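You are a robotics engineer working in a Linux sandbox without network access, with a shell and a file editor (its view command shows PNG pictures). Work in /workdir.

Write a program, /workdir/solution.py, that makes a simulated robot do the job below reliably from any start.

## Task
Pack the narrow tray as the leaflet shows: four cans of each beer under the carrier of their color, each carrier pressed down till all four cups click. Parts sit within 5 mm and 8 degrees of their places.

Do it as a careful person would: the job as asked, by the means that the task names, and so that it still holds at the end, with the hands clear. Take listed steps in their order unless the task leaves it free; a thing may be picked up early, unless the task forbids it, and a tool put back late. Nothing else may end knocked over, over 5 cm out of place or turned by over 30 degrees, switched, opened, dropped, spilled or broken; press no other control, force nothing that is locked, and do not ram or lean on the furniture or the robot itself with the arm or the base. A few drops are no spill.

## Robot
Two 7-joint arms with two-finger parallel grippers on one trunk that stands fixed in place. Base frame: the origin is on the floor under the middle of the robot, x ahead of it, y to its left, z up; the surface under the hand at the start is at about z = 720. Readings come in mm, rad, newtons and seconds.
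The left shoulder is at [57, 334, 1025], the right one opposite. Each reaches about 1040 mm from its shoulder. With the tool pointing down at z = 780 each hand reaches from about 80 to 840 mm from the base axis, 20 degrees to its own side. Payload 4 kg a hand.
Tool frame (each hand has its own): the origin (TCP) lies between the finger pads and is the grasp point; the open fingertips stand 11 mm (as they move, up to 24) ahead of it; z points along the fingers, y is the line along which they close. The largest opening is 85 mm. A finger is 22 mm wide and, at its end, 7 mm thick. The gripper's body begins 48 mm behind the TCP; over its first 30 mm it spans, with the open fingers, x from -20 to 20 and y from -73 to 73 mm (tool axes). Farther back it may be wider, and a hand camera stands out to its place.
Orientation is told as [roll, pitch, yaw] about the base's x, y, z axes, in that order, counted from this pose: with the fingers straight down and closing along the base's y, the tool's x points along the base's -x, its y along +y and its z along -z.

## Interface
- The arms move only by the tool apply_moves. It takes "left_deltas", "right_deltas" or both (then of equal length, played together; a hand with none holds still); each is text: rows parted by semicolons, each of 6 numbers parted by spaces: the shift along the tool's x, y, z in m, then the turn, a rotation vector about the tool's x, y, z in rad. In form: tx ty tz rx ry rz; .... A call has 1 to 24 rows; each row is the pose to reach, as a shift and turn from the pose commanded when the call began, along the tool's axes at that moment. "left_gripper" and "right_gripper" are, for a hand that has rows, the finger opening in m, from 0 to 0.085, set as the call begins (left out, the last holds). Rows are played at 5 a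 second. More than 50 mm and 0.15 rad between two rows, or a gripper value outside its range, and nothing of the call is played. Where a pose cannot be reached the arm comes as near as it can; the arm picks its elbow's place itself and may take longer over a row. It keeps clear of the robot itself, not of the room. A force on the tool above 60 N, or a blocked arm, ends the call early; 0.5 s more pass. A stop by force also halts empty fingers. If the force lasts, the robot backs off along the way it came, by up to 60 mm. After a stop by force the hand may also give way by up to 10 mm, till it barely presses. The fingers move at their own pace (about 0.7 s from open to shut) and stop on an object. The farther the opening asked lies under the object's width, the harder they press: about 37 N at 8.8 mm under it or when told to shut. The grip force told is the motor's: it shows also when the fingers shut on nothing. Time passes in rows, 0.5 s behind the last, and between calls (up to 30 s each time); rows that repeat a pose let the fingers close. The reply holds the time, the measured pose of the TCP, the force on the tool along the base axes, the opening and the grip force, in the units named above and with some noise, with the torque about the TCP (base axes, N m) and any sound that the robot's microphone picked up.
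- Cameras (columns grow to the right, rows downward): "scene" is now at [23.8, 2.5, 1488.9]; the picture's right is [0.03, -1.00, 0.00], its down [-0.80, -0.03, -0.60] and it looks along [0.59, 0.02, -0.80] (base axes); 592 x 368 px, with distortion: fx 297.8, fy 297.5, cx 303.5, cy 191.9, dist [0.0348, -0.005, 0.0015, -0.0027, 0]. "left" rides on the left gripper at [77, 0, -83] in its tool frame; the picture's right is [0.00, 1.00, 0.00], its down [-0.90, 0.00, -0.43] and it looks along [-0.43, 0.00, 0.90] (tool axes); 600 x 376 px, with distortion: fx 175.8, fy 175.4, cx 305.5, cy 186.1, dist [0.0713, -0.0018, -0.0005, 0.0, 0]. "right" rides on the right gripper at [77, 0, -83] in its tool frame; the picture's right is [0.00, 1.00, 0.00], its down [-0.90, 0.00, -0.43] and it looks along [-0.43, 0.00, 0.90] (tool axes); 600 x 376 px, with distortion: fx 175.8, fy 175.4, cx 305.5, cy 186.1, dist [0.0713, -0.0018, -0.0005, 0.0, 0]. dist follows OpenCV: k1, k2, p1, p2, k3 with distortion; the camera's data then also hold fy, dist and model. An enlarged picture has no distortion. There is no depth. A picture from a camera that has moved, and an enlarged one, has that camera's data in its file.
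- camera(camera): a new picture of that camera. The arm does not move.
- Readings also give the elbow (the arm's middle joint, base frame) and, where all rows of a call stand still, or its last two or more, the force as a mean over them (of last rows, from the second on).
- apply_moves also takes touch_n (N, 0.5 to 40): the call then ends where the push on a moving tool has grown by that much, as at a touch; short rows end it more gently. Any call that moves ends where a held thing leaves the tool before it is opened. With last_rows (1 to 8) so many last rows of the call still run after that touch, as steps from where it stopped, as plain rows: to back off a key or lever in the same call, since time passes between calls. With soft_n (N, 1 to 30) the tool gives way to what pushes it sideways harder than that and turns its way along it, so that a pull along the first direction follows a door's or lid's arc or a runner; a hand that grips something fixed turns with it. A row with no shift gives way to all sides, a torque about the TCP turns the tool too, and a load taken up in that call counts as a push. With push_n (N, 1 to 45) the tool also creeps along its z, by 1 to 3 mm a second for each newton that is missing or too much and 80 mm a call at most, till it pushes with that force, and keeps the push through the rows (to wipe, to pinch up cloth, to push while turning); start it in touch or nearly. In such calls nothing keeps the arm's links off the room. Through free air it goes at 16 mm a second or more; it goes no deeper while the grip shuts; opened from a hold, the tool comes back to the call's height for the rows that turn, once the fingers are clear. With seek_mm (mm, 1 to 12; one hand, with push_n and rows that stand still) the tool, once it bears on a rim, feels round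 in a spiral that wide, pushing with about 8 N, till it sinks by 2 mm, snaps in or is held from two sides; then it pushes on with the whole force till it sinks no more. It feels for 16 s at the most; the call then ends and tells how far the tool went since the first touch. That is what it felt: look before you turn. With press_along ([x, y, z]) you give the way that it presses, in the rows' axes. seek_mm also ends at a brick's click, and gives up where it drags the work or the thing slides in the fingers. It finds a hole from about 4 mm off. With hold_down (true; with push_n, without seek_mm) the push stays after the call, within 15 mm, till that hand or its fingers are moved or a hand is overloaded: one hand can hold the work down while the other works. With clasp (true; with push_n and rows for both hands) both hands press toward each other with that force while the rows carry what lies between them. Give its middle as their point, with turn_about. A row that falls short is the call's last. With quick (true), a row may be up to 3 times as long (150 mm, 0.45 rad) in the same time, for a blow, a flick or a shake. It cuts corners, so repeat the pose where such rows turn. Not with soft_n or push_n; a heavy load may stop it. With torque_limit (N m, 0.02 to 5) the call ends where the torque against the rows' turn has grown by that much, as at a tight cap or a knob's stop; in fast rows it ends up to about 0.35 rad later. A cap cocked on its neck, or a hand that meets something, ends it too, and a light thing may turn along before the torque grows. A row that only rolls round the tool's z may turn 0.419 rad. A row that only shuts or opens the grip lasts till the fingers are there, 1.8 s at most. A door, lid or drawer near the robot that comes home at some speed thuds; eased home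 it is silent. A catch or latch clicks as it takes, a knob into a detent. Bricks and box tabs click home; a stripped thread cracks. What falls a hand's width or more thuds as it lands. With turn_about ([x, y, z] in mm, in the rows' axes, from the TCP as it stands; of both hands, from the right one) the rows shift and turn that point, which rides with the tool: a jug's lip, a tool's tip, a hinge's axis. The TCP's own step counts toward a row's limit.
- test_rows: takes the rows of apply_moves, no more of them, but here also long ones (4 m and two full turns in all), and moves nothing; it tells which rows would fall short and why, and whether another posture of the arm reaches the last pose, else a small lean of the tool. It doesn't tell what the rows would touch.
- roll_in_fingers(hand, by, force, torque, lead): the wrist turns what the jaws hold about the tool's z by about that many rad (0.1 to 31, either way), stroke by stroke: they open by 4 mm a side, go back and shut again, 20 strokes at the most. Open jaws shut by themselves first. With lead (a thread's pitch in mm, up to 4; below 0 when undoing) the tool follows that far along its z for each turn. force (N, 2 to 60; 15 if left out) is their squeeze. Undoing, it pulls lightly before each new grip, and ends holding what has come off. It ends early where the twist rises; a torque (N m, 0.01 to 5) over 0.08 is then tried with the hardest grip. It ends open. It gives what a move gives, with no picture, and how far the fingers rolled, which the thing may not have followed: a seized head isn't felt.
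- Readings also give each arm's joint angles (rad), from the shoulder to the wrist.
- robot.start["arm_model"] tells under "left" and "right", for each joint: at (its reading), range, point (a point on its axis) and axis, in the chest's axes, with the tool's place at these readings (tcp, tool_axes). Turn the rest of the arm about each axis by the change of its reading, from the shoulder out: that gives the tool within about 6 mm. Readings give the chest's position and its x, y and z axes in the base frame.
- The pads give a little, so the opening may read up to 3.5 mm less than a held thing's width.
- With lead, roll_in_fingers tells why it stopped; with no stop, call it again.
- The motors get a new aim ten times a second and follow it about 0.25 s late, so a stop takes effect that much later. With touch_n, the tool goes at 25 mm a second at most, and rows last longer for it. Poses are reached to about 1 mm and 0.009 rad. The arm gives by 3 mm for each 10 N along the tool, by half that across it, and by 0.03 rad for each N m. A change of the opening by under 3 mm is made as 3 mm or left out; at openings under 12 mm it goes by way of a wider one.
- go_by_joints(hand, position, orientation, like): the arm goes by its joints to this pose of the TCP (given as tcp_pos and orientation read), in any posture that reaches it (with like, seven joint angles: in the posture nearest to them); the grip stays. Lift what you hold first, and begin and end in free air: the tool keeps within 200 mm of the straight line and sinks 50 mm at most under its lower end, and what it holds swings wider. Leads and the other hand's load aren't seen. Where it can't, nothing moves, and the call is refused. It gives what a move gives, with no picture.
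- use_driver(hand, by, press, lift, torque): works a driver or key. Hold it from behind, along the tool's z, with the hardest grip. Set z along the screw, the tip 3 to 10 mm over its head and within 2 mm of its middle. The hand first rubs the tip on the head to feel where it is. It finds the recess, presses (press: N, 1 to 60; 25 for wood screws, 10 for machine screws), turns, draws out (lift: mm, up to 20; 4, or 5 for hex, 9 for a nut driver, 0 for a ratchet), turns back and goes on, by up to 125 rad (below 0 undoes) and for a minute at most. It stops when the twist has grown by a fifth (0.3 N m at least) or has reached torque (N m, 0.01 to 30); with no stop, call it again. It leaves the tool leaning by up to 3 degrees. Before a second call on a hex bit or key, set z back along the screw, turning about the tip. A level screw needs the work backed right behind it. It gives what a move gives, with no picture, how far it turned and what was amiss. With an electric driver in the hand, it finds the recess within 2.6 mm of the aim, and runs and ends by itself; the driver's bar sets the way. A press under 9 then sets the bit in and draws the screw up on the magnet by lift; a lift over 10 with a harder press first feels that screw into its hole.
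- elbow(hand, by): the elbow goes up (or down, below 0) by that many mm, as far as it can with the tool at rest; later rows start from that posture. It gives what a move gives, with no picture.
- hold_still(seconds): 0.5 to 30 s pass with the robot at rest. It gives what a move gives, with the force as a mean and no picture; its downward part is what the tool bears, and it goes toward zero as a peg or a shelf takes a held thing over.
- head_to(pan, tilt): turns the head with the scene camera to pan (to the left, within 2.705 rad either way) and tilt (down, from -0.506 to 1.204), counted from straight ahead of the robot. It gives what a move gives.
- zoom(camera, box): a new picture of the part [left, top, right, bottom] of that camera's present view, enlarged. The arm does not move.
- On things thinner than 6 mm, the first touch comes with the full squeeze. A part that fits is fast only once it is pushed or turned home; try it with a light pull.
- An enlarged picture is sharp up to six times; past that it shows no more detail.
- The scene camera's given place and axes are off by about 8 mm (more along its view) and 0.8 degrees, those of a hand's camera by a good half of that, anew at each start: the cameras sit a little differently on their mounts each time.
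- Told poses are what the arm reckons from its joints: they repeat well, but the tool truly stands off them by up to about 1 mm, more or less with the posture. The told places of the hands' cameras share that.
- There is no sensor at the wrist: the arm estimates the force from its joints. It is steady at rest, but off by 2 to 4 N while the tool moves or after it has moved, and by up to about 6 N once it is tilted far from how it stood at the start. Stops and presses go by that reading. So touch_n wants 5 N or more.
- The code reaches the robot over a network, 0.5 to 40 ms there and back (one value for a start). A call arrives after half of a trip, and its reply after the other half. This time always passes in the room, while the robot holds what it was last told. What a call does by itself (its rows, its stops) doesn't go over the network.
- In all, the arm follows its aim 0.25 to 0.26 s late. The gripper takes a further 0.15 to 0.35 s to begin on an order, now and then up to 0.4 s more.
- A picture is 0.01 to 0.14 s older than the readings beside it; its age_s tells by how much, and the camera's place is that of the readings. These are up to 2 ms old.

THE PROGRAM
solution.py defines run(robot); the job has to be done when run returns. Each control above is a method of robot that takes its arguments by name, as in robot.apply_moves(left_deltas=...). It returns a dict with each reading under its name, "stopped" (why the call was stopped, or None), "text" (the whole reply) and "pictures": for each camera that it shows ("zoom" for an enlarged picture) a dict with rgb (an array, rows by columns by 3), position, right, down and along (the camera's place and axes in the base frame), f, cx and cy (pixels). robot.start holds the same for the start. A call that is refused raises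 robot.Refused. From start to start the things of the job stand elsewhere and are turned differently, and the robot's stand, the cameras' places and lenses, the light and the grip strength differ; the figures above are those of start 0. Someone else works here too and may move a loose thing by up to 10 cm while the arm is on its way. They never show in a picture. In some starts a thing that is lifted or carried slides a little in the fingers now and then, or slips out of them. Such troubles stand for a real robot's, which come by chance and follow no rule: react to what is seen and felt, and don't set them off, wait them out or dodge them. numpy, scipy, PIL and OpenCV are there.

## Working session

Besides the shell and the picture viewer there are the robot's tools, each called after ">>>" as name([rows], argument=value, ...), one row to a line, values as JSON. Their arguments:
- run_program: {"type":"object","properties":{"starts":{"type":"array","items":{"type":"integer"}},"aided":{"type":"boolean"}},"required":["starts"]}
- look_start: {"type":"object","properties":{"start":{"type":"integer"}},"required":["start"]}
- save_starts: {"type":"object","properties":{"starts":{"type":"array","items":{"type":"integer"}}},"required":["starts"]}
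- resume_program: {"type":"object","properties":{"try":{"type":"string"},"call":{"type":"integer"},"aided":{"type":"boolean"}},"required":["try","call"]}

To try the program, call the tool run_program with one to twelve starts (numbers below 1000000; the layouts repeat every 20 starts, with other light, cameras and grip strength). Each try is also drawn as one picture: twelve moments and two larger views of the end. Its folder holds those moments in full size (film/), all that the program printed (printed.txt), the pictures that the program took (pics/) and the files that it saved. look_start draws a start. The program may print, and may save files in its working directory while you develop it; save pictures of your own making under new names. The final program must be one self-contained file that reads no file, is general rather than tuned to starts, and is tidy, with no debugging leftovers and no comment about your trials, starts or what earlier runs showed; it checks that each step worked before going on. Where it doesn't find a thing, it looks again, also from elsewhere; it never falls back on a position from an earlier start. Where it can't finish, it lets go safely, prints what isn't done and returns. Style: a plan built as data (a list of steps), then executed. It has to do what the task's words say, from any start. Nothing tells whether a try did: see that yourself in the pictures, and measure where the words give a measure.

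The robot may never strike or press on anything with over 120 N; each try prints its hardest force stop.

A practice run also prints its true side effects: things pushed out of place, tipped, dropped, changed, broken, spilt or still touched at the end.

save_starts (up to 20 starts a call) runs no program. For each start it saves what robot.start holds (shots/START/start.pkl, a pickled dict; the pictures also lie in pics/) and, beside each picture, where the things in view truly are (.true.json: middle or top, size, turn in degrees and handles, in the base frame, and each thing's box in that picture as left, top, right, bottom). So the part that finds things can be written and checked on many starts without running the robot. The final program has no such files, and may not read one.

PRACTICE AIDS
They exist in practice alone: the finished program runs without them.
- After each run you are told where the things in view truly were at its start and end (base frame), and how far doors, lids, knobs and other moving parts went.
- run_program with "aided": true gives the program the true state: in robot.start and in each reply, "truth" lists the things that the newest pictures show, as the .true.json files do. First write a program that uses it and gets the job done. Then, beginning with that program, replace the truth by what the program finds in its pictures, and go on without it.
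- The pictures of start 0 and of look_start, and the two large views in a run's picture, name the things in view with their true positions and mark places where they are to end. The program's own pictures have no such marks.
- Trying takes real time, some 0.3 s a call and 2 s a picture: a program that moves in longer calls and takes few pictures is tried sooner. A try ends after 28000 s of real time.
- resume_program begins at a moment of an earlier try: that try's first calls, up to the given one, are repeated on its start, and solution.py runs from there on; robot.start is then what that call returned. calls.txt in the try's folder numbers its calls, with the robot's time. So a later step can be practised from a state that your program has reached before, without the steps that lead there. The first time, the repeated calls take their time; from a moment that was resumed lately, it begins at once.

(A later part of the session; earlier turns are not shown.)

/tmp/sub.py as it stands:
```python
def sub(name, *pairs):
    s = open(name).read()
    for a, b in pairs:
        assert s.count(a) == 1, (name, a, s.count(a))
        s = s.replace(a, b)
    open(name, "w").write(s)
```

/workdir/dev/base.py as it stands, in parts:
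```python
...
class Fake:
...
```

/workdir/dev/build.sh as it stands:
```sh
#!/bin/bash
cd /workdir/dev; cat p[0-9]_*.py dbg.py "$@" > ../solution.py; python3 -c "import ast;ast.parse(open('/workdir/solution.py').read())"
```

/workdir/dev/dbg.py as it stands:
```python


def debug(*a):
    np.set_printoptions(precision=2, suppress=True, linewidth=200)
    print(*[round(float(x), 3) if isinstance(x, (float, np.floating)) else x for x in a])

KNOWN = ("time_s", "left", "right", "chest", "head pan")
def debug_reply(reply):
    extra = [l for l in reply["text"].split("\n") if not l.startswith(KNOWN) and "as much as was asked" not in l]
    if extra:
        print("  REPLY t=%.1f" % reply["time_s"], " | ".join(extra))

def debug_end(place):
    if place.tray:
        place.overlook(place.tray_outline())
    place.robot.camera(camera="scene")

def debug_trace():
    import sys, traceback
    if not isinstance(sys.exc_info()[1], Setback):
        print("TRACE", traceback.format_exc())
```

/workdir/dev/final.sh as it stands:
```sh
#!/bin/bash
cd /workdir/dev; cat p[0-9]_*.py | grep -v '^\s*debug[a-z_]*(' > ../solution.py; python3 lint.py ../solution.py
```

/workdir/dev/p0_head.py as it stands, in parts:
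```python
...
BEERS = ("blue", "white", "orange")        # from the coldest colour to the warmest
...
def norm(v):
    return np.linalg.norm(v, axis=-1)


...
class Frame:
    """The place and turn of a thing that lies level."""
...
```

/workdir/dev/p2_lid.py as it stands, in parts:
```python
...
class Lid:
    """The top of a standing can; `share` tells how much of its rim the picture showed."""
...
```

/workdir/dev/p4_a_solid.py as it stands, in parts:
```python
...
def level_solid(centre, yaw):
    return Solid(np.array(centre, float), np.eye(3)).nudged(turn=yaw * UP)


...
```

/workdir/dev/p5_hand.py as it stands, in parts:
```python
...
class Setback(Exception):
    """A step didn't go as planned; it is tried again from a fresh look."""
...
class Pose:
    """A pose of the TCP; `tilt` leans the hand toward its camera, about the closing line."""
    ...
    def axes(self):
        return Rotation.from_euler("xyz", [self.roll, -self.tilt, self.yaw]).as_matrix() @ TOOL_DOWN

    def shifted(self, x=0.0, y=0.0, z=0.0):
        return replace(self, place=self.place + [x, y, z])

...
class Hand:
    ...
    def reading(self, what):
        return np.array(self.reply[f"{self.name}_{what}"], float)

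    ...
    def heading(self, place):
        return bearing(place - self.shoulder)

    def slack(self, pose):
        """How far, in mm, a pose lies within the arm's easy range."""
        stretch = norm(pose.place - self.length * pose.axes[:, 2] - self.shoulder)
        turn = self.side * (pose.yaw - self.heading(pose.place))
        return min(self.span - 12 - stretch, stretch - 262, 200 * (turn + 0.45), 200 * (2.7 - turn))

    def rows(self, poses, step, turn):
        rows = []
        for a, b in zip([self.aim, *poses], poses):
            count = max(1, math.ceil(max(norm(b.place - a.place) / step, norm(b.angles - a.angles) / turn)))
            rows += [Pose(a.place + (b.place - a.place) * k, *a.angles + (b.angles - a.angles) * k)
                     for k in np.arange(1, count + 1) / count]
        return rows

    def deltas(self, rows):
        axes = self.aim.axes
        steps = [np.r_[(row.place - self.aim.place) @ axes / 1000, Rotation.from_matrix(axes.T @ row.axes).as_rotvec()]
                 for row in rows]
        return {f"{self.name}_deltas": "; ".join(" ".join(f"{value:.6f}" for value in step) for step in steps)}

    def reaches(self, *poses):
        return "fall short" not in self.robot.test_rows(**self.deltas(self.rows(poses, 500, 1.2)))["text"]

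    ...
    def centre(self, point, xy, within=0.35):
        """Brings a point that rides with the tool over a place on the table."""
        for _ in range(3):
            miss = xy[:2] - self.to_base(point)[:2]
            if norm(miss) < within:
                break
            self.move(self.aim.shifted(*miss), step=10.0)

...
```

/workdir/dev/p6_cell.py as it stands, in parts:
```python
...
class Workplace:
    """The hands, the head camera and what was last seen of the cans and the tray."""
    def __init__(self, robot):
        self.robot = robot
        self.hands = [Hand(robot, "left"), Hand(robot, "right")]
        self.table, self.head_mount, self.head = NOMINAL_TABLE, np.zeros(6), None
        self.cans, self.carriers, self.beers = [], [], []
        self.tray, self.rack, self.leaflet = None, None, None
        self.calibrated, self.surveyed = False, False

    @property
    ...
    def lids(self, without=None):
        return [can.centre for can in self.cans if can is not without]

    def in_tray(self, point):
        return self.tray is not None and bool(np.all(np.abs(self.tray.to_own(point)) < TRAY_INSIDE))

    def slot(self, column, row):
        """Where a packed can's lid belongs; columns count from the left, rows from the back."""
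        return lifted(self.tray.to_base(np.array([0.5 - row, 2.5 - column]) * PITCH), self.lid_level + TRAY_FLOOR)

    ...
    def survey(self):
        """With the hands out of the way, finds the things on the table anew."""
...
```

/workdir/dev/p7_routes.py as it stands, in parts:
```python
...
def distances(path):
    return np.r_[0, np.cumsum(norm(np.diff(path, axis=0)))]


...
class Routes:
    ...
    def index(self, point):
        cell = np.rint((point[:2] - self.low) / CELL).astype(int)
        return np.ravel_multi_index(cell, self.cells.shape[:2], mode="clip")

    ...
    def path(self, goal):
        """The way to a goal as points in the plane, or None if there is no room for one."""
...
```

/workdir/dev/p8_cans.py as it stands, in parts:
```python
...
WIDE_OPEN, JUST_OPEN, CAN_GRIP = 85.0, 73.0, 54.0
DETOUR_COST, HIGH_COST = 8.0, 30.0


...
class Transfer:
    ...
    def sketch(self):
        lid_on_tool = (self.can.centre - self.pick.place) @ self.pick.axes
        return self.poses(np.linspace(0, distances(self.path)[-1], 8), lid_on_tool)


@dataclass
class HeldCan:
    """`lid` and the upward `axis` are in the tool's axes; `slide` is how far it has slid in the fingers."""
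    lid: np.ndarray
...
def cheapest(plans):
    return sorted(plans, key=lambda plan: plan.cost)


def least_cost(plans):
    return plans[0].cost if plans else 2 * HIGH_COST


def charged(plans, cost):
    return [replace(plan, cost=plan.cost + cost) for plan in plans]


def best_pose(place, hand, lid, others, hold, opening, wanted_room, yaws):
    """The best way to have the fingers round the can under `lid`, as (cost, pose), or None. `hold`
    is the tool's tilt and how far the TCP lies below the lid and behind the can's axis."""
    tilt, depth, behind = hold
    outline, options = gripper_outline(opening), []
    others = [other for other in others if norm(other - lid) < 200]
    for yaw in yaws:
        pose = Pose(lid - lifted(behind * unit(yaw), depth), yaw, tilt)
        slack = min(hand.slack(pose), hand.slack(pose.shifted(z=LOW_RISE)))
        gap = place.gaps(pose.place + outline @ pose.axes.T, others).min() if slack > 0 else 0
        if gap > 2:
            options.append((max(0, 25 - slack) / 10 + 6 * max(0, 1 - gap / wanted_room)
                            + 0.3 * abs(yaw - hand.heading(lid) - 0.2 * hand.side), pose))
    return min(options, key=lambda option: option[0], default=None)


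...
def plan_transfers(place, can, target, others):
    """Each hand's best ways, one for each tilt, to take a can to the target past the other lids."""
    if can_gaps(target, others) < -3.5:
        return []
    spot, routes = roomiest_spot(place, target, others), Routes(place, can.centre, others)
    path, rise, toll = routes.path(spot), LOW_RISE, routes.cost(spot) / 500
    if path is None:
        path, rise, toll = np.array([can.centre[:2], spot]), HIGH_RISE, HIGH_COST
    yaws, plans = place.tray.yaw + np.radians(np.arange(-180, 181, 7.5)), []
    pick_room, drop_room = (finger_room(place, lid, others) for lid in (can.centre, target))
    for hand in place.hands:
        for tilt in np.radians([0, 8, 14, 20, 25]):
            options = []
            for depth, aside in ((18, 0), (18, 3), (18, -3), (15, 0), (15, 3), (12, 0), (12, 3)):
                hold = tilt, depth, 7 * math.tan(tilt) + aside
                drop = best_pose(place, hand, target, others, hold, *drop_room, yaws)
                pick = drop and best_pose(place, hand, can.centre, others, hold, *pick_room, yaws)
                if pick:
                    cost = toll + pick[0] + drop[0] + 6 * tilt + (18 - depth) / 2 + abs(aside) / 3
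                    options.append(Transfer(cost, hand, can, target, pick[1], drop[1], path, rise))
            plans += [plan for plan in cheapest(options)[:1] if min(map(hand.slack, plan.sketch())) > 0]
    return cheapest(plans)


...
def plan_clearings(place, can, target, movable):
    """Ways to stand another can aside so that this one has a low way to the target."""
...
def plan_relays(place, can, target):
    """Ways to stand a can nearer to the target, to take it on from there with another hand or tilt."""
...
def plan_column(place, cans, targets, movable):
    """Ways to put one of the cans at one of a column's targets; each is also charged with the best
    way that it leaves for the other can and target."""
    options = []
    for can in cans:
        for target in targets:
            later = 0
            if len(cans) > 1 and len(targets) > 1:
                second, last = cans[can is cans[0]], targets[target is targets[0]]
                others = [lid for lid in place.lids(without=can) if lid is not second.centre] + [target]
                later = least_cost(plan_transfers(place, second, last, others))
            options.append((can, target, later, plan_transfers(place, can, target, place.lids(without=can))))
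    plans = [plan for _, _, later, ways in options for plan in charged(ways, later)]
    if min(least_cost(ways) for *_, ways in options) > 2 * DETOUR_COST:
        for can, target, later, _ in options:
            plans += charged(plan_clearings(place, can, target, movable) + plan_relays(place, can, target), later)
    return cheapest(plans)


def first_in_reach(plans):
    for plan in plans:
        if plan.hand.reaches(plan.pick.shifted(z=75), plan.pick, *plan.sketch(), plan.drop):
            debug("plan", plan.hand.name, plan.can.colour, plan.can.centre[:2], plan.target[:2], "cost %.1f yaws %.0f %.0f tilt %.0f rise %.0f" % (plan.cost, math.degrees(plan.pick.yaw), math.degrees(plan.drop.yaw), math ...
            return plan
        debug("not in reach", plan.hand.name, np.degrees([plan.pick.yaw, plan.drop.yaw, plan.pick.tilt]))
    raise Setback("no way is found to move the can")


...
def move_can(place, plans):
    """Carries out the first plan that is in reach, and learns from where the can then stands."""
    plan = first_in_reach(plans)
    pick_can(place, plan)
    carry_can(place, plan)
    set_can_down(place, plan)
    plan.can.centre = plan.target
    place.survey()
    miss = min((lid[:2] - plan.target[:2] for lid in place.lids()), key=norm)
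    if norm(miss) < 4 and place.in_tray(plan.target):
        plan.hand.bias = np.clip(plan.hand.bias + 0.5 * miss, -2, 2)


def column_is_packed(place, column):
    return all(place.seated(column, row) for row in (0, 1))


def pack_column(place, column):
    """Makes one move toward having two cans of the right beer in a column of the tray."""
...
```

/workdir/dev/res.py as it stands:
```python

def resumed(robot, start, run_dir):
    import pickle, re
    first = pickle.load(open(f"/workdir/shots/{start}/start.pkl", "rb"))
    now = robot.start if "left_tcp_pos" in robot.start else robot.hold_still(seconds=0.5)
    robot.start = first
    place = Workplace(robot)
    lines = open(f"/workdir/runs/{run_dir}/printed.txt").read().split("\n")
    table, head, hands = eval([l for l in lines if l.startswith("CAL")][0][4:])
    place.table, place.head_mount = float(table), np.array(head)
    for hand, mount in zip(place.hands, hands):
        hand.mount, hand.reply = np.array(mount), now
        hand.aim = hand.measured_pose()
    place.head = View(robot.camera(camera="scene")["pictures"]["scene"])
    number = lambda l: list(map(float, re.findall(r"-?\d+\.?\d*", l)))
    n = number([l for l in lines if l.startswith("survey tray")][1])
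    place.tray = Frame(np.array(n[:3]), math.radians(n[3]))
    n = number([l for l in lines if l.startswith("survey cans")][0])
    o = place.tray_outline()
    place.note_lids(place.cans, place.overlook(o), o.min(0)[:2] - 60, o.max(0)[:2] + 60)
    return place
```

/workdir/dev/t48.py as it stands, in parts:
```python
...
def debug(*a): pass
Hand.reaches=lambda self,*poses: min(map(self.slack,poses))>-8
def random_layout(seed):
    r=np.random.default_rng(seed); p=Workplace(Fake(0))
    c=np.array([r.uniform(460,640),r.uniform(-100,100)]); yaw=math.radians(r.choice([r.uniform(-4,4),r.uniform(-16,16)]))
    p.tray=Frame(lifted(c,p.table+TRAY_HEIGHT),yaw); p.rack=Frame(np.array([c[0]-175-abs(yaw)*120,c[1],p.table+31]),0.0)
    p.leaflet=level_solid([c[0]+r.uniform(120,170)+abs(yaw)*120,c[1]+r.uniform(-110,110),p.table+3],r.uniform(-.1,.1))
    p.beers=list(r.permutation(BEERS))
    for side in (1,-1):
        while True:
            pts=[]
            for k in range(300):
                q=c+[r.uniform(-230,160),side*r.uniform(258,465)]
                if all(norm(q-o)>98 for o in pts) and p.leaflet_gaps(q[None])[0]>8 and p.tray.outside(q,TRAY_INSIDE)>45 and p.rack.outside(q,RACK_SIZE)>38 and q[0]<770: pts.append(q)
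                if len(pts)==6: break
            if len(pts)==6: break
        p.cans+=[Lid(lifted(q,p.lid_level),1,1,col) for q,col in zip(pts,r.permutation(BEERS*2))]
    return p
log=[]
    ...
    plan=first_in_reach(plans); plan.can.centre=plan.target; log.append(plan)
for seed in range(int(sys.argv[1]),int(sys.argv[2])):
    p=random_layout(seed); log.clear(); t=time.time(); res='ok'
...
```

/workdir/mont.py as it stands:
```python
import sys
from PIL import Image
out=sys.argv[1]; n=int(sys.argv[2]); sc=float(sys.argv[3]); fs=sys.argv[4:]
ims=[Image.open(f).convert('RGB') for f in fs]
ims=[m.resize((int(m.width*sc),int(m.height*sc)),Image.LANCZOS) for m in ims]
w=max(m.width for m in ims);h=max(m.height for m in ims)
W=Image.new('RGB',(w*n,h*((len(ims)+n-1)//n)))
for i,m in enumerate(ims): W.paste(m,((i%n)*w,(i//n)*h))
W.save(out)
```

```bash
cd /workdir/runs/051_start19/pics; python3 /workdir/mont.py /tmp/m.png 2 1.0 365_zoom.png 372_zoom.png 330_zoom.png 366_zoom.png; cd /workdir/dev; cat > e19.py <<'EOF'

def run(robot):
    place = resumed(robot, 19, "051_start19")
    place.calibrated = True
    place.beers = ["orange", "blue", "white"]
    place.leaflet = level_solid([827.9, 109.5, 723.1], math.radians(-1.745))
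    place.survey()
    print([h.reading("joint angles") for h in place.hands])
    for can in place.cans:
        if not place.in_tray(can.centre):
            for row in (0, 1):
                plans = plan_transfers(place, can, place.slot(4, row), place.lids(without=can))
                for plan in plans[:6]:
                    poses = [plan.pick.shifted(z=75), plan.pick, *plan.sketch(), plan.drop]
                    text = robot.test_rows(**plan.hand.deltas(plan.hand.rows(poses, 500, 1.2)))["text"]
                    debug(can.centre[:2], row, plan.hand.name, plan.cost, np.degrees([plan.pick.yaw, plan.drop.yaw, plan.pick.tilt]), np.array([plan.hand.slack(p) for p in poses]).round(), text)
EOF
./build.sh e19.py
```

```text
(no output)
```

View /tmp/m.png

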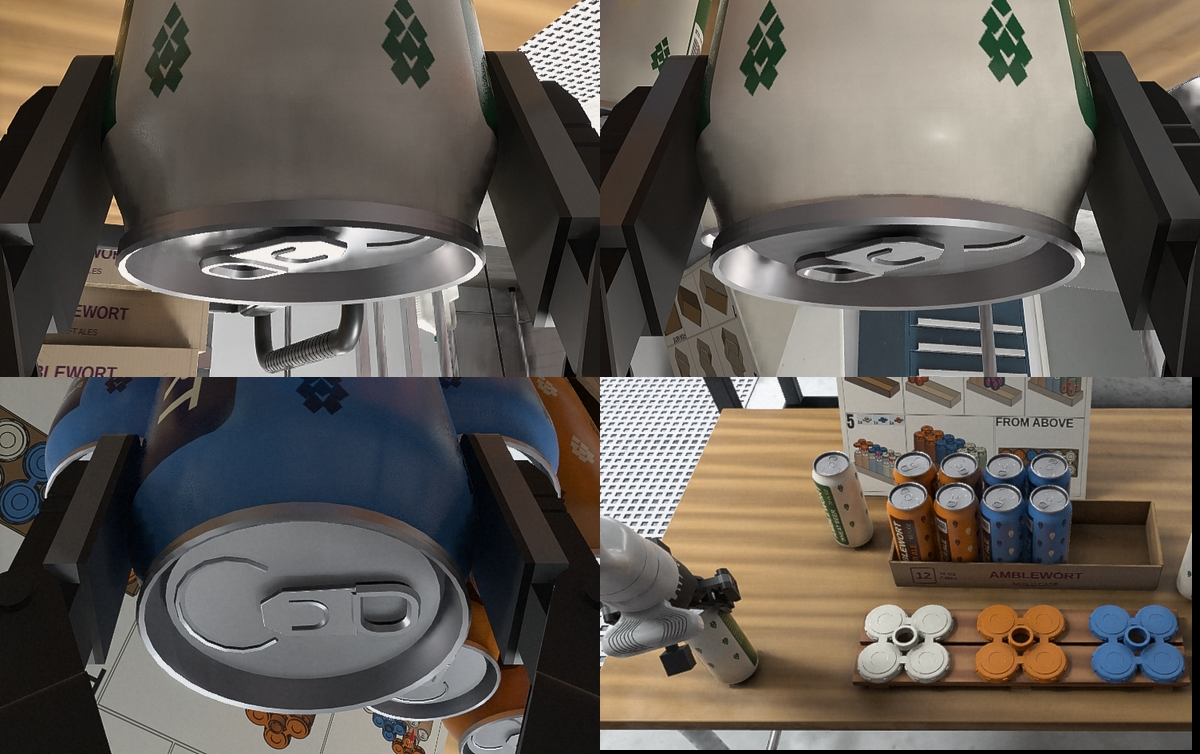

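>>> resume_program(try="051_start19", call=308)

```text
start 19: the program crashed; ended at 380 s after 0 calls; force stops 0; side effects: none; picture: runs/053_start19/film.png
truly, at the start (base frame, mm): 
truly, at the end (base frame, mm): 
Traceback (most recent call last):
  File "solution.py", line 2124, in run
    place = resumed(robot, 19, "051_start19")
            ^^^^^^^
NameError: name 'resumed' is not defined
```

```bash
cd /workdir/dev; ./build.sh res.py e19.py
```

```text
(no output)
```

>>> resume_program(try="051_start19", call=308)

```text
start 19: the program ran to its end; ended at 385 s after 32 calls; force stops 0; side effects: none; picture: runs/054_start19/film.png
truly, at the start (base frame, mm): 
truly, at the end (base frame, mm): 
118. 118. 138. 122. 112.  99.  83.  64.  48.  67.] every row is in reach
[ 624.6  -265.72] 1 right 2.712 [ -0.94 -60.94  14.  ] [118. 118. 118. 155. 150. 136. 118.  97.  73.  51.  69.] every row is in reach
[ 624.6  -265.72] 1 right 4.472 [ -0.94 -68.44  20.  ] [118. 118. 118. 159. 176. 156. 131. 102.  70.  40.  57.] every row is in reach
[ 624.6  -265.72] 1 right 5.403 [ -0.94 -68.44  25.  ] [118. 118. 118. 159. 197. 173. 143. 109.  72.  37.  54.] every row is in reach
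[ 732.39 -396.6 ] 0 right 4.874 [-15.94  44.06   8.  ] [55. 76. 56. 59. 59. 56. 54. 40. 22.  5.  5.] right hand would fall short: row 10, 11 (row 10: joint 7 at its end (1 is at the shoulder); short by 37.0 mm and 0.122 rad; another posture of the arm reaches the last pose)
[ 732.39 -396.6 ] 0 right 5.83 [-15.94  44.06  14.  ] [ 90. 111.  91.  94.  92.  75.  57.  40.  22.   4.   4.] right hand would fall short: row 10 (row 10: joint 7 at its end (1 is at the shoulder); short by 7.0 mm and 0.017 rad; another posture of the arm reaches the last pose)
[ 732.39 -396.6 ] 0 right 6.468 [-15.94  44.06  20.  ] [123. 128. 123. 110.  92.  75.  57.  39.  22.   4.   4.] every row is in reach
[ 732.39 -396.6 ] 0 right 7.0 [-15.94  44.06  25.  ] [128. 128. 128. 110.  92.  75.  57.  39.  22.   4.   4.] every row is in reach
[ 732.39 -396.6 ] 1 right 2.6 [-15.94 -60.94   8.  ] [55. 76. 56. 56. 52. 52. 56. 43. 54. 48. 67.] every row is in reach
[ 732.39 -396.6 ] 1 right 2.821 [-15.94 -53.44   0.  ] [13. 33. 14. 16. 16. 20. 30. 24. 42. 43. 62.] every row is in reach
[ 732.39 -396.6 ] 1 right 3.228 [-15.94 -60.94  14.  ] [ 88. 108.  88.  87.  80.  75.  75.  57.  63.  51.  69.] every row is in reach
[ 732.39 -396.6 ] 1 right 4.988 [-15.94 -68.44  20.  ] [120. 128. 121. 116. 105.  94.  87.  61.  59.  40.  57.] every row is in reach
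[ 732.39 -396.6 ] 1 right 5.919 [-15.94 -68.44  25.  ] [128. 128. 128. 140. 126. 111. 100.  68.  61.  37.  54.] every row is in reach
[735.42 293.65] 1 left 7.752 [  6.56 -53.44  14.  ] [ 81. 102.  82. 111.  97.  83.  70.  56.  42.  20.  28.] left hand would fall short: row 10 (row 10: joint 7 at its end (1 is at the shoulder); short by 7.0 mm and 0.0 rad; another posture of the arm reaches the last pose)
[735.42 293.65] 1 left 10.834 [  6.56 -60.94  20.  ] [114. 125. 115. 107.  90.  72.  55.  37.  19.   2.   2.] left hand would fall short: row 10, 11 (row 10: joint 7 at its end (1 is at the shoulder); short by 18.0 mm and 0.017 rad; another posture of the arm reaches the last pose)
```

```bash
cd /workdir/runs/054_start19; cut -c1-330 printed.txt | head -24; grep -h "short\|swing\|not in reach" ../046_*/printed.txt ../051_start10/printed.txt | cut -c1-200; grep -h "^plan" ../046_*/printed.txt ../051_start10/printed.txt | grep -o "tilt [0-9]*" | sort | uniq -c
```

```text
survey tray [693.52   3.66 779.3 ] -0.94 0.835
  packed 1.4[ 0.4 -0.4] 1.5[1.6 0.2] 1.2[ 1.1 -0.9] 0.8[-0.2 -0.8] -0.8[-0.1 -0.3] -0.9[-0.3 -0.9] -0.8[-1.   0.2] -0.9[1.5 0.1]
survey cans 12 w[476. 422.] w[ 625. -266.] w[ 732. -397.] w[735. 294.]
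survey carriers b -0.75 [ 506.9 -154.4  749.3] yaw 0.4 lean 0.6 0.85 w 0.04 [505.6 175.9 749.5] yaw 0.1 lean 0.4 0.85 o 1.29 [508.   10.8 746.9] yaw 0.2 lean 0.7 0.80
[array([-1.37,  0.51, -1.48,  1.47,  0.5 ,  1.61,  2.87]), array([-1.35,  0.67, -1.7 ,  1.47,  0.68,  1.74,  2.68])]
[475.74 421.63] 1 left 7.751 [ 21.56 -53.44  14.  ] [124. 117. 124. 111.  97.  83.  69.  56.  42.  20.  28.] left hand would fall short: row 10 (row 10: joint 7 at its end (1 is at the shoulder); short by 7.0 mm and 0.0 rad; another posture of the arm reaches the last pose)
[475.74 421.63] 1 left 10.833 [ 21.56 -60.94  20.  ] [118.  85. 117. 107.  89.  72.  54.  37.  19.   2.   2.] left hand would fall short: row 10, 11 (row 10: joint 7 at its end (1 is at the shoulder); short by 18.0 mm and 0.017 rad; another posture of the arm reaches the last pose)
[ 624.6  -265.72] 0 right 4.749 [-0.94 44.06  8.  ] [118. 118. 118. 102.  86.  69.  53.  37.  21.   5.   5.] right hand would fall short: row 10, 11 (row 10: joint 7 at its end (1 is at the shoulder); short by 25.0 mm and 0.105 rad; another posture of the arm reaches the last pose)
[ 624.6  -265.72] 0 right 5.706 [-0.94 44.06 14.  ] [118. 118. 118. 102.  85.  69.  53.  37.  21.   4.   4.] right hand would fall short: row 10 (row 10: joint 7 at its end (1 is at the shoulder); short by 5.0 mm and 0.017 rad; another posture of the arm reaches the last pose)
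[ 624.6  -265.72] 0 right 6.344 [-0.94 44.06 20.  ] [118. 118. 118. 102.  85.  69.  53.  37.  20.   4.   4.] every row is in reach
[ 624.6  -265.72] 0 right 6.876 [-0.94 44.06 25.  ] [118. 118. 118. 102.  85.  69.  53.  37.  20.   4.   4.] every row is in reach
[ 624.6  -265.72] 1 right 1.207 [ -0.94 -53.44   0.  ] [114. 118. 114.  98.  85.  80.  72.  63.  52.  43.  62.] every row is in reach
[ 624.6  -265.72] 1 right 2.084 [ -0.94 -60.94   8.  ] [118. 118. 118. 138. 122. 112.  99.  83.  64.  48.  67.] every row is in reach
[ 624.6  -265.72] 1 right 2.712 [ -0.94 -60.94  14.  ] [118. 118. 118. 155. 150. 136. 118.  97.  73.  51.  69.] every row is in reach
[ 624.6  -265.72] 1 right 4.472 [ -0.94 -68.44  20.  ] [118. 118. 118. 159. 176. 156. 131. 102.  70.  40.  57.] every row is in reach
[ 624.6  -265.72] 1 right 5.403 [ -0.94 -68.44  25.  ] [118. 118. 118. 159. 197. 173. 143. 109.  72.  37.  54.] every row is in reach
[ 732.39 -396.6 ] 0 right 4.874 [-15.94  44.06   8.  ] [55. 76. 56. 59. 59. 56. 54. 40. 22.  5.  5.] right hand would fall short: row 10, 11 (row 10: joint 7 at its end (1 is at the shoulder); short by 37.0 mm and 0.122 rad; another posture of the arm reaches the last pose)
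[ 732.39 -396.6 ] 0 right 5.83 [-15.94  44.06  14.  ] [ 90. 111.  91.  94.  92.  75.  57.  40.  22.   4.   4.] right hand would fall short: row 10 (row 10: joint 7 at its end (1 is at the shoulder); short by 7.0 mm and 0.017 rad; another posture of the arm reaches the last pose)
[ 732.39 -396.6 ] 0 right 6.468 [-15.94  44.06  20.  ] [123. 128. 123. 110.  92.  75.  57.  39.  22.   4.   4.] every row is in reach
[ 732.39 -396.6 ] 0 right 7.0 [-15.94  44.06  25.  ] [128. 128. 128. 110.  92.  75.  57.  39.  22.   4.   4.] every row is in reach
[ 732.39 -396.6 ] 1 right 2.6 [-15.94 -60.94   8.  ] [55. 76. 56. 56. 52. 52. 56. 43. 54. 48. 67.] every row is in reach
[ 732.39 -396.6 ] 1 right 2.821 [-15.94 -53.44   0.  ] [13. 33. 14. 16. 16. 20. 30. 24. 42. 43. 62.] every row is in reach
[ 732.39 -396.6 ] 1 right 3.228 [-15.94 -60.94  14.  ] [ 88. 108.  88.  87.  80.  75.  75.  57.  63.  51.  69.] every row is in reach
[ 732.39 -396.6 ] 1 right 4.988 [-15.94 -68.44  20.  ] [120. 128. 121. 116. 105.  94.  87.  61.  59.  40.  57.] every row is in reach
not in reach left [ 25.53 -56.97   8.  ]
not in reach left [ 10.53 -56.97   8.  ]
short [-4.85  0.21 -0.35] 4.863 [ 0.01 -0.    0.  ] [ 0.67  0.98 -0.91  1.32  1.05  1.24  1.42]
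swing left [ 497.8  340.  1047. ] [-2.43 -0.63 -1.75  1.45 -0.62  1.56  1.17]
swing right [ 502.9 -311.8 1045.1] [-2.38 -0.64 -1.75  1.43 -0.63  1.58  1.18]
short [2.9  2.   0.91] 3.638 [-0.  0.  0.] [-1.37  0.51 -1.46  1.47  0.5   1.61  2.88]
not in reach left [ 20.74 -61.76  14.  ]
swing left [ 399.7  500.1 1099.4] [ 0.21  0.19  0.85  1.53 -0.15  1.48 -2.7 ]
swing right [ 477.4 -202.3 1045. ] [-2.11 -0.6  -1.79  1.46 -0.58  1.54  1.15]
short [-3.3  -0.4  -1.41] 3.61 [-0.  0.  0.] [-1.4   0.58 -1.59  1.5   0.58  1.64  2.79]
short [1.95 1.26 3.64] 4.318 [-0.01 -0.01  0.01] [ 0.98  1.03 -0.79  1.06  0.95  1.29  1.5 ]
short [ 3.9   0.67 -0.51] 3.988 [-0. -0. -0.] [ 0.68  1.06 -1.08  0.84  0.88  1.59  2.53]
swing left [ 513.6  289.3 1047.5] [-2.34 -0.75 -1.62  1.39 -0.75  1.67  1.25]
swing right [ 508.4 -368.2 1045.8] [-2.52 -0.68 -1.72  1.41 -0.67  1.61  1.2 ]
short [-1.6 -0.9 -3.2] 3.69 [0.   0.   0.01] [-1.4   0.51 -1.48  1.49  0.5   1.59  2.88]
short [ 2.58 -0.58 -3.03] 4.025 [-0.    0.01 -0.01] [ 0.61  0.87 -0.85  1.5   0.87  1.11  1.45]
swing left [ 550.3  275.1 1046.6] [-2.41 -0.81 -1.65  1.25 -0.82  1.73  1.22]
short [-2.   -0.9  -3.15] 3.837 [-0.   -0.    0.01] [-1.39  0.51 -1.48  1.49  0.5   1.59  2.88]
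short [-2.8  -0.5  -4.95] 5.707 [-0.    0.01  0.01] [-1.42  0.54 -1.54  1.51  0.53  1.59  2.84]
swing left [ 461.2  389.5 1047.4] [-2.44 -0.67 -1.54  1.55 -0.67  1.6   1.28]
swing right [ 460.  -251.  1044.6] [-2.2  -0.45 -1.94  1.55 -0.42  1.43  1.02]
short [-1.7   0.3  -3.11] 3.557 [-0.  0.  0.] [-1.39  0.55 -1.55  1.5   0.56  1.62  2.81]
short [-2.31 -1.63  2.57] 3.82 [ 0.   -0.01 -0.  ] [ 0.56  0.83 -0.87  1.58  0.7   1.07  1.51]
swing left [ 536.   277.6 1047.1] [-2.38 -0.78 -1.65  1.3  -0.79  1.7   1.23]
swing right [ 507.5 -342.  1045.3] [-2.46 -0.65 -1.76  1.42 -0.63  1.58  1.17]
short [ 0.5   0.3  -7.15] 7.169 [-0.  0. -0.] [ 0.44  1.32 -1.78  0.7   1.57  1.76  3.07]
short [-3.8  -1.   -0.05] 3.93 [ 0.  0. -0.] [-1.33  0.8  -1.87  1.5   0.79  1.83  2.54]
short [-3.3  -1.5   2.45] 4.378 [ 0.01 -0.01  0.01] [-1.31  0.81 -1.87  1.48  0.8   1.86  2.52]
     96 tilt 0
      2 tilt 14
      4 tilt 20
      3 tilt 25
     10 tilt 8
```

```bash
cd /workdir/dev; cat > e20.py <<'EOF'

def run(robot):
    place = resumed(robot, 19, "051_start19")
    for hand in place.hands:
        for x, y in ((380, 400), (450, 0), (480, -200), (600, 200), (660, -100), (730, -30), (730, 170), (730, 400), (727, -100)):
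            p = np.array([x, hand.side * y, 860.0])
            out = []
            for tilt in (0, -14, -25):
                line = ""
                for turn in (2.2, 2.6, 3.0, 3.4, 3.8, 4.2, 4.6):
                    pose = Pose(p, hand.heading(p) + hand.side * turn, math.radians(tilt))
                    stretch = hand.span - 12 - norm(pose.place - hand.length * pose.axes[:, 2] - hand.shoulder)
                    if stretch < -15:
                        line += "   ."
                        continue
                    text = robot.test_rows(**hand.deltas(hand.rows([pose.shifted(z=75), pose], 500, 1.2)))["text"]
                    line += " %3d" % stretch if "fall short" not in text else "  NO"
                    if "fall short" in text:
                        out.append("    %d %.1f %d %s" % (tilt, turn, stretch, text[text.find("("):][:110]))
                print(hand.name, x, hand.side * y, tilt, line)
            print("\n".join(out[:3]))
EOF
./build.sh res.py e20.py; python3 - <<'EOF'
import glob,re,collections,numpy as np
D=collections.defaultdict(list)
for f in glob.glob('/workdir/runs/0[345]*/printed.txt'):
    tilt=None
    for l in open(f):
        if l.startswith('plan'): tilt=int(re.search(r'tilt (-?\d+)',l).group(1))
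        if l.startswith('lid_drop') and tilt is not None: D[tilt].append(list(map(float,l.split()[1:3])))
for t in sorted(D):
    a=np.array(D[t]); print(t,len(a),'share',np.percentile(a[:,0],[0,1,10,50]).round(2),'drop',np.percentile(a[:,1],[0,10,50,90,100]).round(2))
EOF
```

```text
0 369 share [0.7  0.77 0.85 0.95] drop [-1.08 -0.37  0.15  1.06 11.31]
8 53 share [0.71 0.71 0.85 0.93] drop [-0.63 -0.5   0.16  0.61  9.74]
14 20 share [0.72 0.73 0.84 0.91] drop [-0.58 -0.28  0.19  2.32 13.61]
20 18 share [0.72 0.73 0.77 0.9 ] drop [-0.31 -0.21  0.37  1.11  1.7 ]
25 14 share [0.31 0.34 0.56 0.77] drop [-0.52 -0.27  0.09  0.82  2.28]
```

>>> resume_program(try="051_start19", call=308)

```text
start 19: the program ran to its end; ended at 381 s after 313 calls; force stops 0; side effects: none; picture: runs/055_start19/film.png
truly, at the start (base frame, mm): 
truly, at the end (base frame, mm): 
 25.0 mm and 1.344 rad; another posture of the a
    0 4.6 147 (row 4: joint 6, 7 at its end (1 is at the shoulder); short by 18.0 mm and 0.96 rad; another posture of the ar
right 660 100 0    .   .   .   .   .   .   .
right 660 100 -14   10  31  42  40  26  NO   .
right 660 100 -25   40  79 100  96  69  NO   .
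    -14 4.2 2 (row 3: joint 4, 7 at its end (1 is at the shoulder); short by 96.0 mm and 2.199 rad; another posture of the a
    -25 4.2 26 (row 3: joint 4, 6 at its end (1 is at the shoulder); short by 120.0 mm and 2.74 rad; another posture of the a
right 730 30 0    .   .   .   .   .   .   .
right 730 30 -14   NO  10  20  18   4   .   .
right 730 30 -25   19  58  78  75  48  NO   .
    -14 2.2 -11 (row 2: joint 4 at its end (1 is at the shoulder); short by 24.0 mm and 0.052 rad; another posture of the arm 
    -25 4.2 5 (row 3: joint 4 at its end (1 is at the shoulder); short by 131.0 mm and 3.107 rad; another posture of the arm
right 730 -170 0   17  17  17  17  NO  NO  NO
right 730 -170 -14   60  81  92  90  NO  NO  NO
right 730 -170 -25   90 129 150 146  NO  NO  NO
    0 3.8 17 (row 3: joint 7 at its end (1 is at the shoulder); short by 69.0 mm and 2.147 rad; another posture of the arm 
    0 4.2 17 (row 4: joint 7 at its end (1 is at the shoulder); short by 42.0 mm and 1.815 rad; another posture of the arm 
    0 4.6 17 (row 4: joint 7 at its end (1 is at the shoulder); short by 34.0 mm and 1.431 rad; another posture of the arm 
right 730 -400 0   34  34  34  NO  NO  NO  NO
right 730 -400 -14   76  98 108  NO  NO  NO  NO
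right 730 -400 -25  106 146 166  NO  NO  NO  NO
    0 3.4 34 (row 3: joint 7 at its end (1 is at the shoulder); short by 62.0 mm and 2.478 rad; another posture of the arm 
    0 3.8 34 (row 4: joint 7 at its end (1 is at the shoulder); short by 38.0 mm and 2.129 rad; another posture of the arm 
    0 4.2 34 (row 4: joint 7 at its end (1 is at the shoulder); short by 32.0 mm and 1.745 rad; another posture of the arm 
right 727 100 0    .   .   .   .   .   .   .
right 727 100 -14    .   .  NO  NO   .   .   .
right 727 100 -25   NO  25  45  42  15   .   .
    -14 3.0 -11 (row 2: joint 4 at its end (1 is at the shoulder); short by 23.0 mm and 0.07 rad; another posture of the arm r
    -14 3.4 -13 (row 3: joint 4 at its end (1 is at the shoulder); short by 21.0 mm and 0.07 rad; another posture of the arm r
    -25 2.2 -13 (row 2: joint 4 at its end (1 is at the shoulder); short by 32.0 mm and 0.07 rad; another posture of the arm r
```

```bash
cd /workdir/runs/055_start19; grep -v "^    \|^$" printed.txt; grep "^    " printed.txt | cut -c1-90 | head -30
```

```text
left 380 400 0  363 363 363  NO  NO  NO  NO
left 380 400 -14  402 423 434  NO  NO  NO  NO
left 380 400 -25  426 468 491  NO  NO  NO  NO
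left 450 0 0  187 187 187 187 187  NO  NO
left 450 0 -14  228 249 260 259 244  NO  NO
left 450 0 -25  257 297 319 315 287  NO  NO
left 480 -200 0   26  26  26  26  26  26  NO
left 480 -200 -14   68  89 100  98  84  60  NO
left 480 -200 -25   98 138 158 155 128  84  NO
left 600 200 0  145 145 145 145  NO  NO  NO
left 600 200 -14  187 208 219 217  NO  NO  NO
left 600 200 -25  216 256 278 274  NO  NO  NO
left 660 -100 0    .   .   .   .   .   .   .
left 660 -100 -14    8  29  40  38  24  NO   .
left 660 -100 -25   38  78  98  94  68  NO   .
left 730 -30 0    .   .   .   .   .   .   .
left 730 -30 -14   NO   8  18  17   2   .   .
left 730 -30 -25   17  56  76  73  46  NO   .
left 730 170 0   15  15  15  15  NO  NO  NO
left 730 170 -14   58  79  90  88  NO  NO  NO
left 730 170 -25   88 127 148 144  NO  NO  NO
left 730 400 0   32  32  32  NO  NO  NO  NO
left 730 400 -14   74  95 106  NO  NO  NO  NO
left 730 400 -25  104 144 164  NO  NO  NO  NO
left 727 -100 0    .   .   .   .   .   .   .
left 727 -100 -14    .   .  NO   .   .   .   .
left 727 -100 -25   NO  24  44  40  14   .   .
right 380 -400 0  365 365 365  NO  NO  NO  NO
right 380 -400 -14  404 425 436  NO  NO  NO  NO
right 380 -400 -25  428 470 493  NO  NO  NO  NO
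right 450 0 0  188 188 188 188 188  NO  NO
right 450 0 -14  229 251 262 260 246  NO  NO
right 450 0 -25  258 299 320 316 288  NO  NO
right 480 200 0   27  27  27  27  27  27  NO
right 480 200 -14   69  90 101  99  85  62  NO
right 480 200 -25   99 139 159 156 129  85  NO
right 600 -200 0  147 147 147 147  NO  NO  NO
right 600 -200 -14  189 210 221 219  NO  NO  NO
right 600 -200 -25  218 258 280 276  NO  NO  NO
right 660 100 0    .   .   .   .   .   .   .
right 660 100 -14   10  31  42  40  26  NO   .
right 660 100 -25   40  79 100  96  69  NO   .
right 730 30 0    .   .   .   .   .   .   .
right 730 30 -14   NO  10  20  18   4   .   .
right 730 30 -25   19  58  78  75  48  NO   .
right 730 -170 0   17  17  17  17  NO  NO  NO
right 730 -170 -14   60  81  92  90  NO  NO  NO
right 730 -170 -25   90 129 150 146  NO  NO  NO
right 730 -400 0   34  34  34  NO  NO  NO  NO
right 730 -400 -14   76  98 108  NO  NO  NO  NO
right 730 -400 -25  106 146 166  NO  NO  NO  NO
right 727 100 0    .   .   .   .   .   .   .
right 727 100 -14    .   .  NO  NO   .   .   .
right 727 100 -25   NO  25  45  42  15   .   .
    0 3.4 363 (row 3: joint 6, 7 at its end (1 is at the shoulder); short by 18.0 mm and 1
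    0 3.8 363 (row 4: joint 6, 7 at its end (1 is at the shoulder); short by 9.0 mm and 1.
    0 4.2 363 (row 3: joint 6, 7 at its end (1 is at the shoulder); short by 17.0 mm and 1
    0 4.2 187 (row 3: joint 6, 7 at its end (1 is at the shoulder); short by 41.0 mm and 1
    0 4.6 187 (row 4: joint 6, 7 at its end (1 is at the shoulder); short by 20.0 mm and 0
    -14 4.2 220 (row 3: joint 6, 7 at its end (1 is at the shoulder); short by 40.0 mm and
    0 4.6 26 (row 3: joint 7 at its end (1 is at the shoulder); short by 61.0 mm and 1.292
    -14 4.6 32 (row 3: joint 6, 7 at its end (1 is at the shoulder); short by 66.0 mm and 
    -25 4.6 33 (row 3: joint 6, 7 at its end (1 is at the shoulder); short by 74.0 mm and 
    0 3.8 145 (row 3: joint 6, 7 at its end (1 is at the shoulder); short by 44.0 mm and 1
    0 4.2 145 (row 4: joint 6, 7 at its end (1 is at the shoulder); short by 25.0 mm and 1
    0 4.6 145 (row 4: joint 6, 7 at its end (1 is at the shoulder); short by 18.0 mm and 0
    -14 4.2 1 (row 3: joint 7 at its end (1 is at the shoulder); short by 94.0 mm and 2.14
    -25 4.2 25 (row 3: joint 4, 6 at its end (1 is at the shoulder); short by 117.0 mm and
    -14 2.2 -12 (row 2: joint 4 at its end (1 is at the shoulder); short by 24.0 mm and 0.
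    -25 4.2 3 (row 3: joint 4, 6 at its end (1 is at the shoulder); short by 129.0 mm and 
    0 3.8 15 (row 3: joint 7 at its end (1 is at the shoulder); short by 68.0 mm and 2.129
    0 4.2 15 (row 4: joint 7 at its end (1 is at the shoulder); short by 42.0 mm and 1.798
    0 4.6 15 (row 4: joint 7 at its end (1 is at the shoulder); short by 34.0 mm and 1.414
    0 3.4 32 (row 3: joint 6, 7 at its end (1 is at the shoulder); short by 61.0 mm and 2.
    0 3.8 32 (row 4: joint 7 at its end (1 is at the shoulder); short by 39.0 mm and 2.129
    0 4.2 32 (row 4: joint 7 at its end (1 is at the shoulder); short by 32.0 mm and 1.745
    -14 3.0 -13 (row 2: joint 4 at its end (1 is at the shoulder); short by 20.0 mm and 0.
    -25 2.2 -14 (row 2: joint 4 at its end (1 is at the shoulder); short by 24.0 mm and 0.
    0 3.4 365 (row 3: joint 6, 7 at its end (1 is at the shoulder); short by 18.0 mm and 1
    0 3.8 365 (row 4: joint 6, 7 at its end (1 is at the shoulder); short by 10.0 mm and 1
    0 4.2 365 (row 3: joint 6, 7 at its end (1 is at the shoulder); short by 17.0 mm and 1
    0 4.2 188 (row 3: joint 6, 7 at its end (1 is at the shoulder); short by 41.0 mm and 1
    0 4.6 188 (row 4: joint 6, 7 at its end (1 is at the shoulder); short by 20.0 mm and 0
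    -14 4.2 222 (row 3: joint 6, 7 at its end (1 is at the shoulder); short by 41.0 mm and
```

```bash
cd /workdir/dev && mkdir -p old/v51 && cp p[0-9]_*.py old/v51/ && cat > /tmp/ed.py <<'EOF'
exec(open('/tmp/sub.py').read())
sub("p5_hand.py",
    ('''    def slack(self, pose):
        """How far, in mm, a pose lies within the arm's easy range."""
        stretch = norm(pose.place - self.length * pose.axes[:, 2] - self.shoulder)
        turn = self.side * (pose.yaw - self.heading(pose.place))
        return min(self.span - 12 - stretch, stretch - 262, 200 * (turn + 0.45), 200 * (2.7 - turn))
''', '''    def twist(self, pose):
        """How far a pose turns the wrist from the arm's heading; its stop lies a little below zero."""
        return self.side * (pose.yaw - self.heading(pose.place))

    def slack(self, pose):
        """How far, in mm, a pose lies within the arm's easy range."""
        stretch, twist = norm(pose.place - self.length * pose.axes[:, 2] - self.shoulder), self.twist(pose)
        return min(self.span - 12 - stretch, stretch - 262, 200 * (twist + 0.45), 200 * (3.6 - twist))
'''))
sub("p6_cell.py",
    ("        self.calibrated, self.surveyed = False, False\n", "        self.calibrated, self.surveyed, self.tried = False, False, []\n"))
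sub("p8_cans.py",
    ("DETOUR_COST, HIGH_COST = 8.0, 30.0\n", "CAN_TILTS = np.radians([0, 8, 14, 20, -8, -14, -20, -25])\nDETOUR_COST, HIGH_COST = 8.0, 30.0\n"),
    ("        for tilt in np.radians([0, 8, 14, 20, 25]):\n", "        for tilt in CAN_TILTS:\n"),
    ("+ 6 * tilt + (18", "+ 6 * abs(tilt) + (18"),
    ('''            options.append((max(0, 25 - slack) / 10 + 6 * max(0, 1 - gap / wanted_room)
                            + 0.3 * abs(yaw - hand.heading(lid) - 0.2 * hand.side), pose))
''', '''            twisting = 0.3 * abs(hand.twist(pose) - 0.2) + 10 * max(0, -0.15 - hand.twist(pose))
            options.append((max(0, 25 - slack) / 10 + 6 * max(0, 1 - gap / wanted_room) + twisting, pose))
'''),
    ('''        return self.poses(np.linspace(0, distances(self.path)[-1], 8), lid_on_tool)
''', '''        return self.poses(np.linspace(0, distances(self.path)[-1], 8), lid_on_tool)

    def repeats(self, other):
        return (self.hand is other.hand and self.pick.tilt == other.pick.tilt
                and norm(self.path[[0, -1]] - other.path[[0, -1]]).max() < 6)
'''),
    ('''    """Ways to put one of the cans at one of a column's targets; each is also charged with the best
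    way that it leaves for the other can and target."""
''', '''    """Ways to put one of the cans at one of a column's targets, the best first; each is also charged
    with the best way that it leaves for the other can and target. Detours come after the easy ways."""
'''),
    ('''    plans = [plan for _, _, later, ways in options for plan in charged(ways, later)]
    if min(least_cost(ways) for *_, ways in options) > 2 * DETOUR_COST:
        for can, target, later, _ in options:
            plans += charged(plan_clearings(place, can, target, movable) + plan_relays(place, can, target), later)
    return cheapest(plans)


def first_in_reach(plans):
    for plan in plans:
        if plan.hand.reaches(plan.pick.shifted(z=75), plan.pick, *plan.sketch(), plan.drop):
''', '''    plans = cheapest(plan for _, _, later, ways in options for plan in charged(ways, later))
    while plans and plans[0].cost < min(later for _, _, later, _ in options) + 2 * DETOUR_COST:
        yield plans.pop(0)
    for can, target, later, _ in options:
        plans += charged(plan_clearings(place, can, target, movable) + plan_relays(place, can, target), later)
    yield from cheapest(plans)


def choose_transfer(place, plans):
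    """The first plan that is in reach and hasn't failed before; failing that, all get a new chance."""
    for plan in plans:
        fresh = not any(map(plan.repeats, place.tried))
        if fresh and plan.hand.reaches(plan.pick.shifted(z=75), plan.pick, *plan.sketch(), plan.drop):
            place.tried.append(plan)
'''),
    ('''    raise Setback("no way is found to move the can")
''', '''    place.tried.clear()
    raise Setback("no way is found to move the can")
'''),
    ("    plan = first_in_reach(plans)\n", "    plan = choose_transfer(place, plans)\n"),
    ('"""Carries out the first plan that is in reach, and', '"""Carries out one of the plans, and'))
EOF
python3 /tmp/ed.py && ./final.sh; sed -i 's/Lid(lifted(q,p.lid_level),1,1,col)/Lid(lifted(q,p.lid_level),1,0,col)/; s/first_in_reach(plans)/choose_transfer(place,plans)/; s/r.uniform(460,640)/r.uniform(450,720)/; s/Hand.reaches=lambda self,\*poses: min(map(self.slack,poses))>-8/Hand.reaches=lambda self,*poses: min(map(self.slack,poses))>-8 and min(map(self.twist,poses))>-0.3/' t48.py
cat > t60.py <<'EOF'
src=open('t48.py').read(); exec(src[:src.index('for seed in')])
p=Workplace(Fake(19)); p.tray=Frame(np.array([693.5,3,779.3]),math.radians(-0.95)); p.rack=Frame(np.array([507,11,751.]),0.0)
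p.leaflet=level_solid([827.9,109.5,723.1],math.radians(-1.745)); p.beers=['orange','blue','white']
l=[l for l in open('/workdir/runs/051_start19/printed.txt') if l.startswith('survey cans')][0]
import re
for c,x,y in re.findall(r'(\w)\[ *(-?\d+)\. +(-?\d+)\.\]',l): p.cans.append(Lid(np.array([float(x),float(y),p.lid_level]),1,0,{b[0]:b for b in BEERS}[c]))
for col in range(6):
    while not column_is_packed(p,col):
        t=time.time(); pack_column(p,col); q=log[-1]
        print(col,q.hand.name,q.path[0].round(),q.target[:2].round(),'cost %.1f'%q.cost,np.degrees([q.pick.yaw,q.drop.yaw,q.pick.tilt]).round(),'twist %.2f %.2f'%(q.hand.twist(q.pick),q.hand.twist(q.drop)),'slack %d'%min(map(q.hand.slack,[q.pick,*q.sketch(),q.drop])),q.rise,'t %.1f'%(time.time()-t))
EOF
python3 t60.py
```

```text
2076 lines; debug mentions 0
0 left [625. 285.] [730. 170.] cost 3.9 [ 7. -1.  8.] twist 0.20 0.22 slack 58 73.2 t 5.9
0 left [732. 428.] [663. 171.] cost 2.3 [22. -1.  8.] twist 0.24 0.25 slack -32 73.2 t 0.8
1 left [ 506. -282.] [729. 103.] cost 11.5 [-46.  44.  20.] twist 0.14 1.11 slack -405 73.2 t 5.0
1 right [ 626. -381.] [662. 104.] cost 5.8 [-8. 44. 14.] twist 0.07 -0.14 slack -209 73.2 t 0.6
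2 left [622. 448.] [728.  36.] cost 11.1 [ 44. 112. -20.] twist 0.57 2.36 slack 3 73.2 t 5.5
2 left [524. 302.] [661.  37.] cost 5.1 [ 7. 44.  0.] twist 0.18 1.23 slack 34 73.2 t 0.7
3 right [ 726. -281.] [726. -31.] cost 8.1 [ -91. -128.  -14.] twist 1.67 2.67 slack 43 73.2 t 5.4
3 right [ 502. -382.] [659. -30.] cost 4.1 [-16. -46.   0.] twist 0.17 1.27 slack 33 73.2 t 0.7
4 left [476. 421.] [658. -97.] cost 66.9 [ 22. 119. -14.] twist 0.17 2.70 slack -53 73.2 t 4.8Traceback (most recent call last):
  File "/workdir/dev/t60.py", line 9, in <module>
    t=time.time(); pack_column(p,col); q=log[-1]
                   ~~~~~~~~~~~^^^^^^^
  File "/workdir/dev/p8_cans.py", line 321, in pack_column
    move_can(place, plan_column(place, cans[:1 if place.in_tray(cans[0].centre) else len(targets)], targets, movable))
    ~~~~~~~~^^^^^^^^^^^^^^^^^^^^^^^^^^^^^^^^^^^^^^^^^^^^^^^^^^^^^^^^^^^^^^^^^^^^^^^^^^^^^^^^^^^^^^^^^^^^^^^^^^^^^^^^^^
  File "<string>", line 23, in move_can
  File "/workdir/dev/p8_cans.py", line 201, in choose_transfer
    raise Setback("no way is found to move the can")
Setback: no way is found to move the can
```

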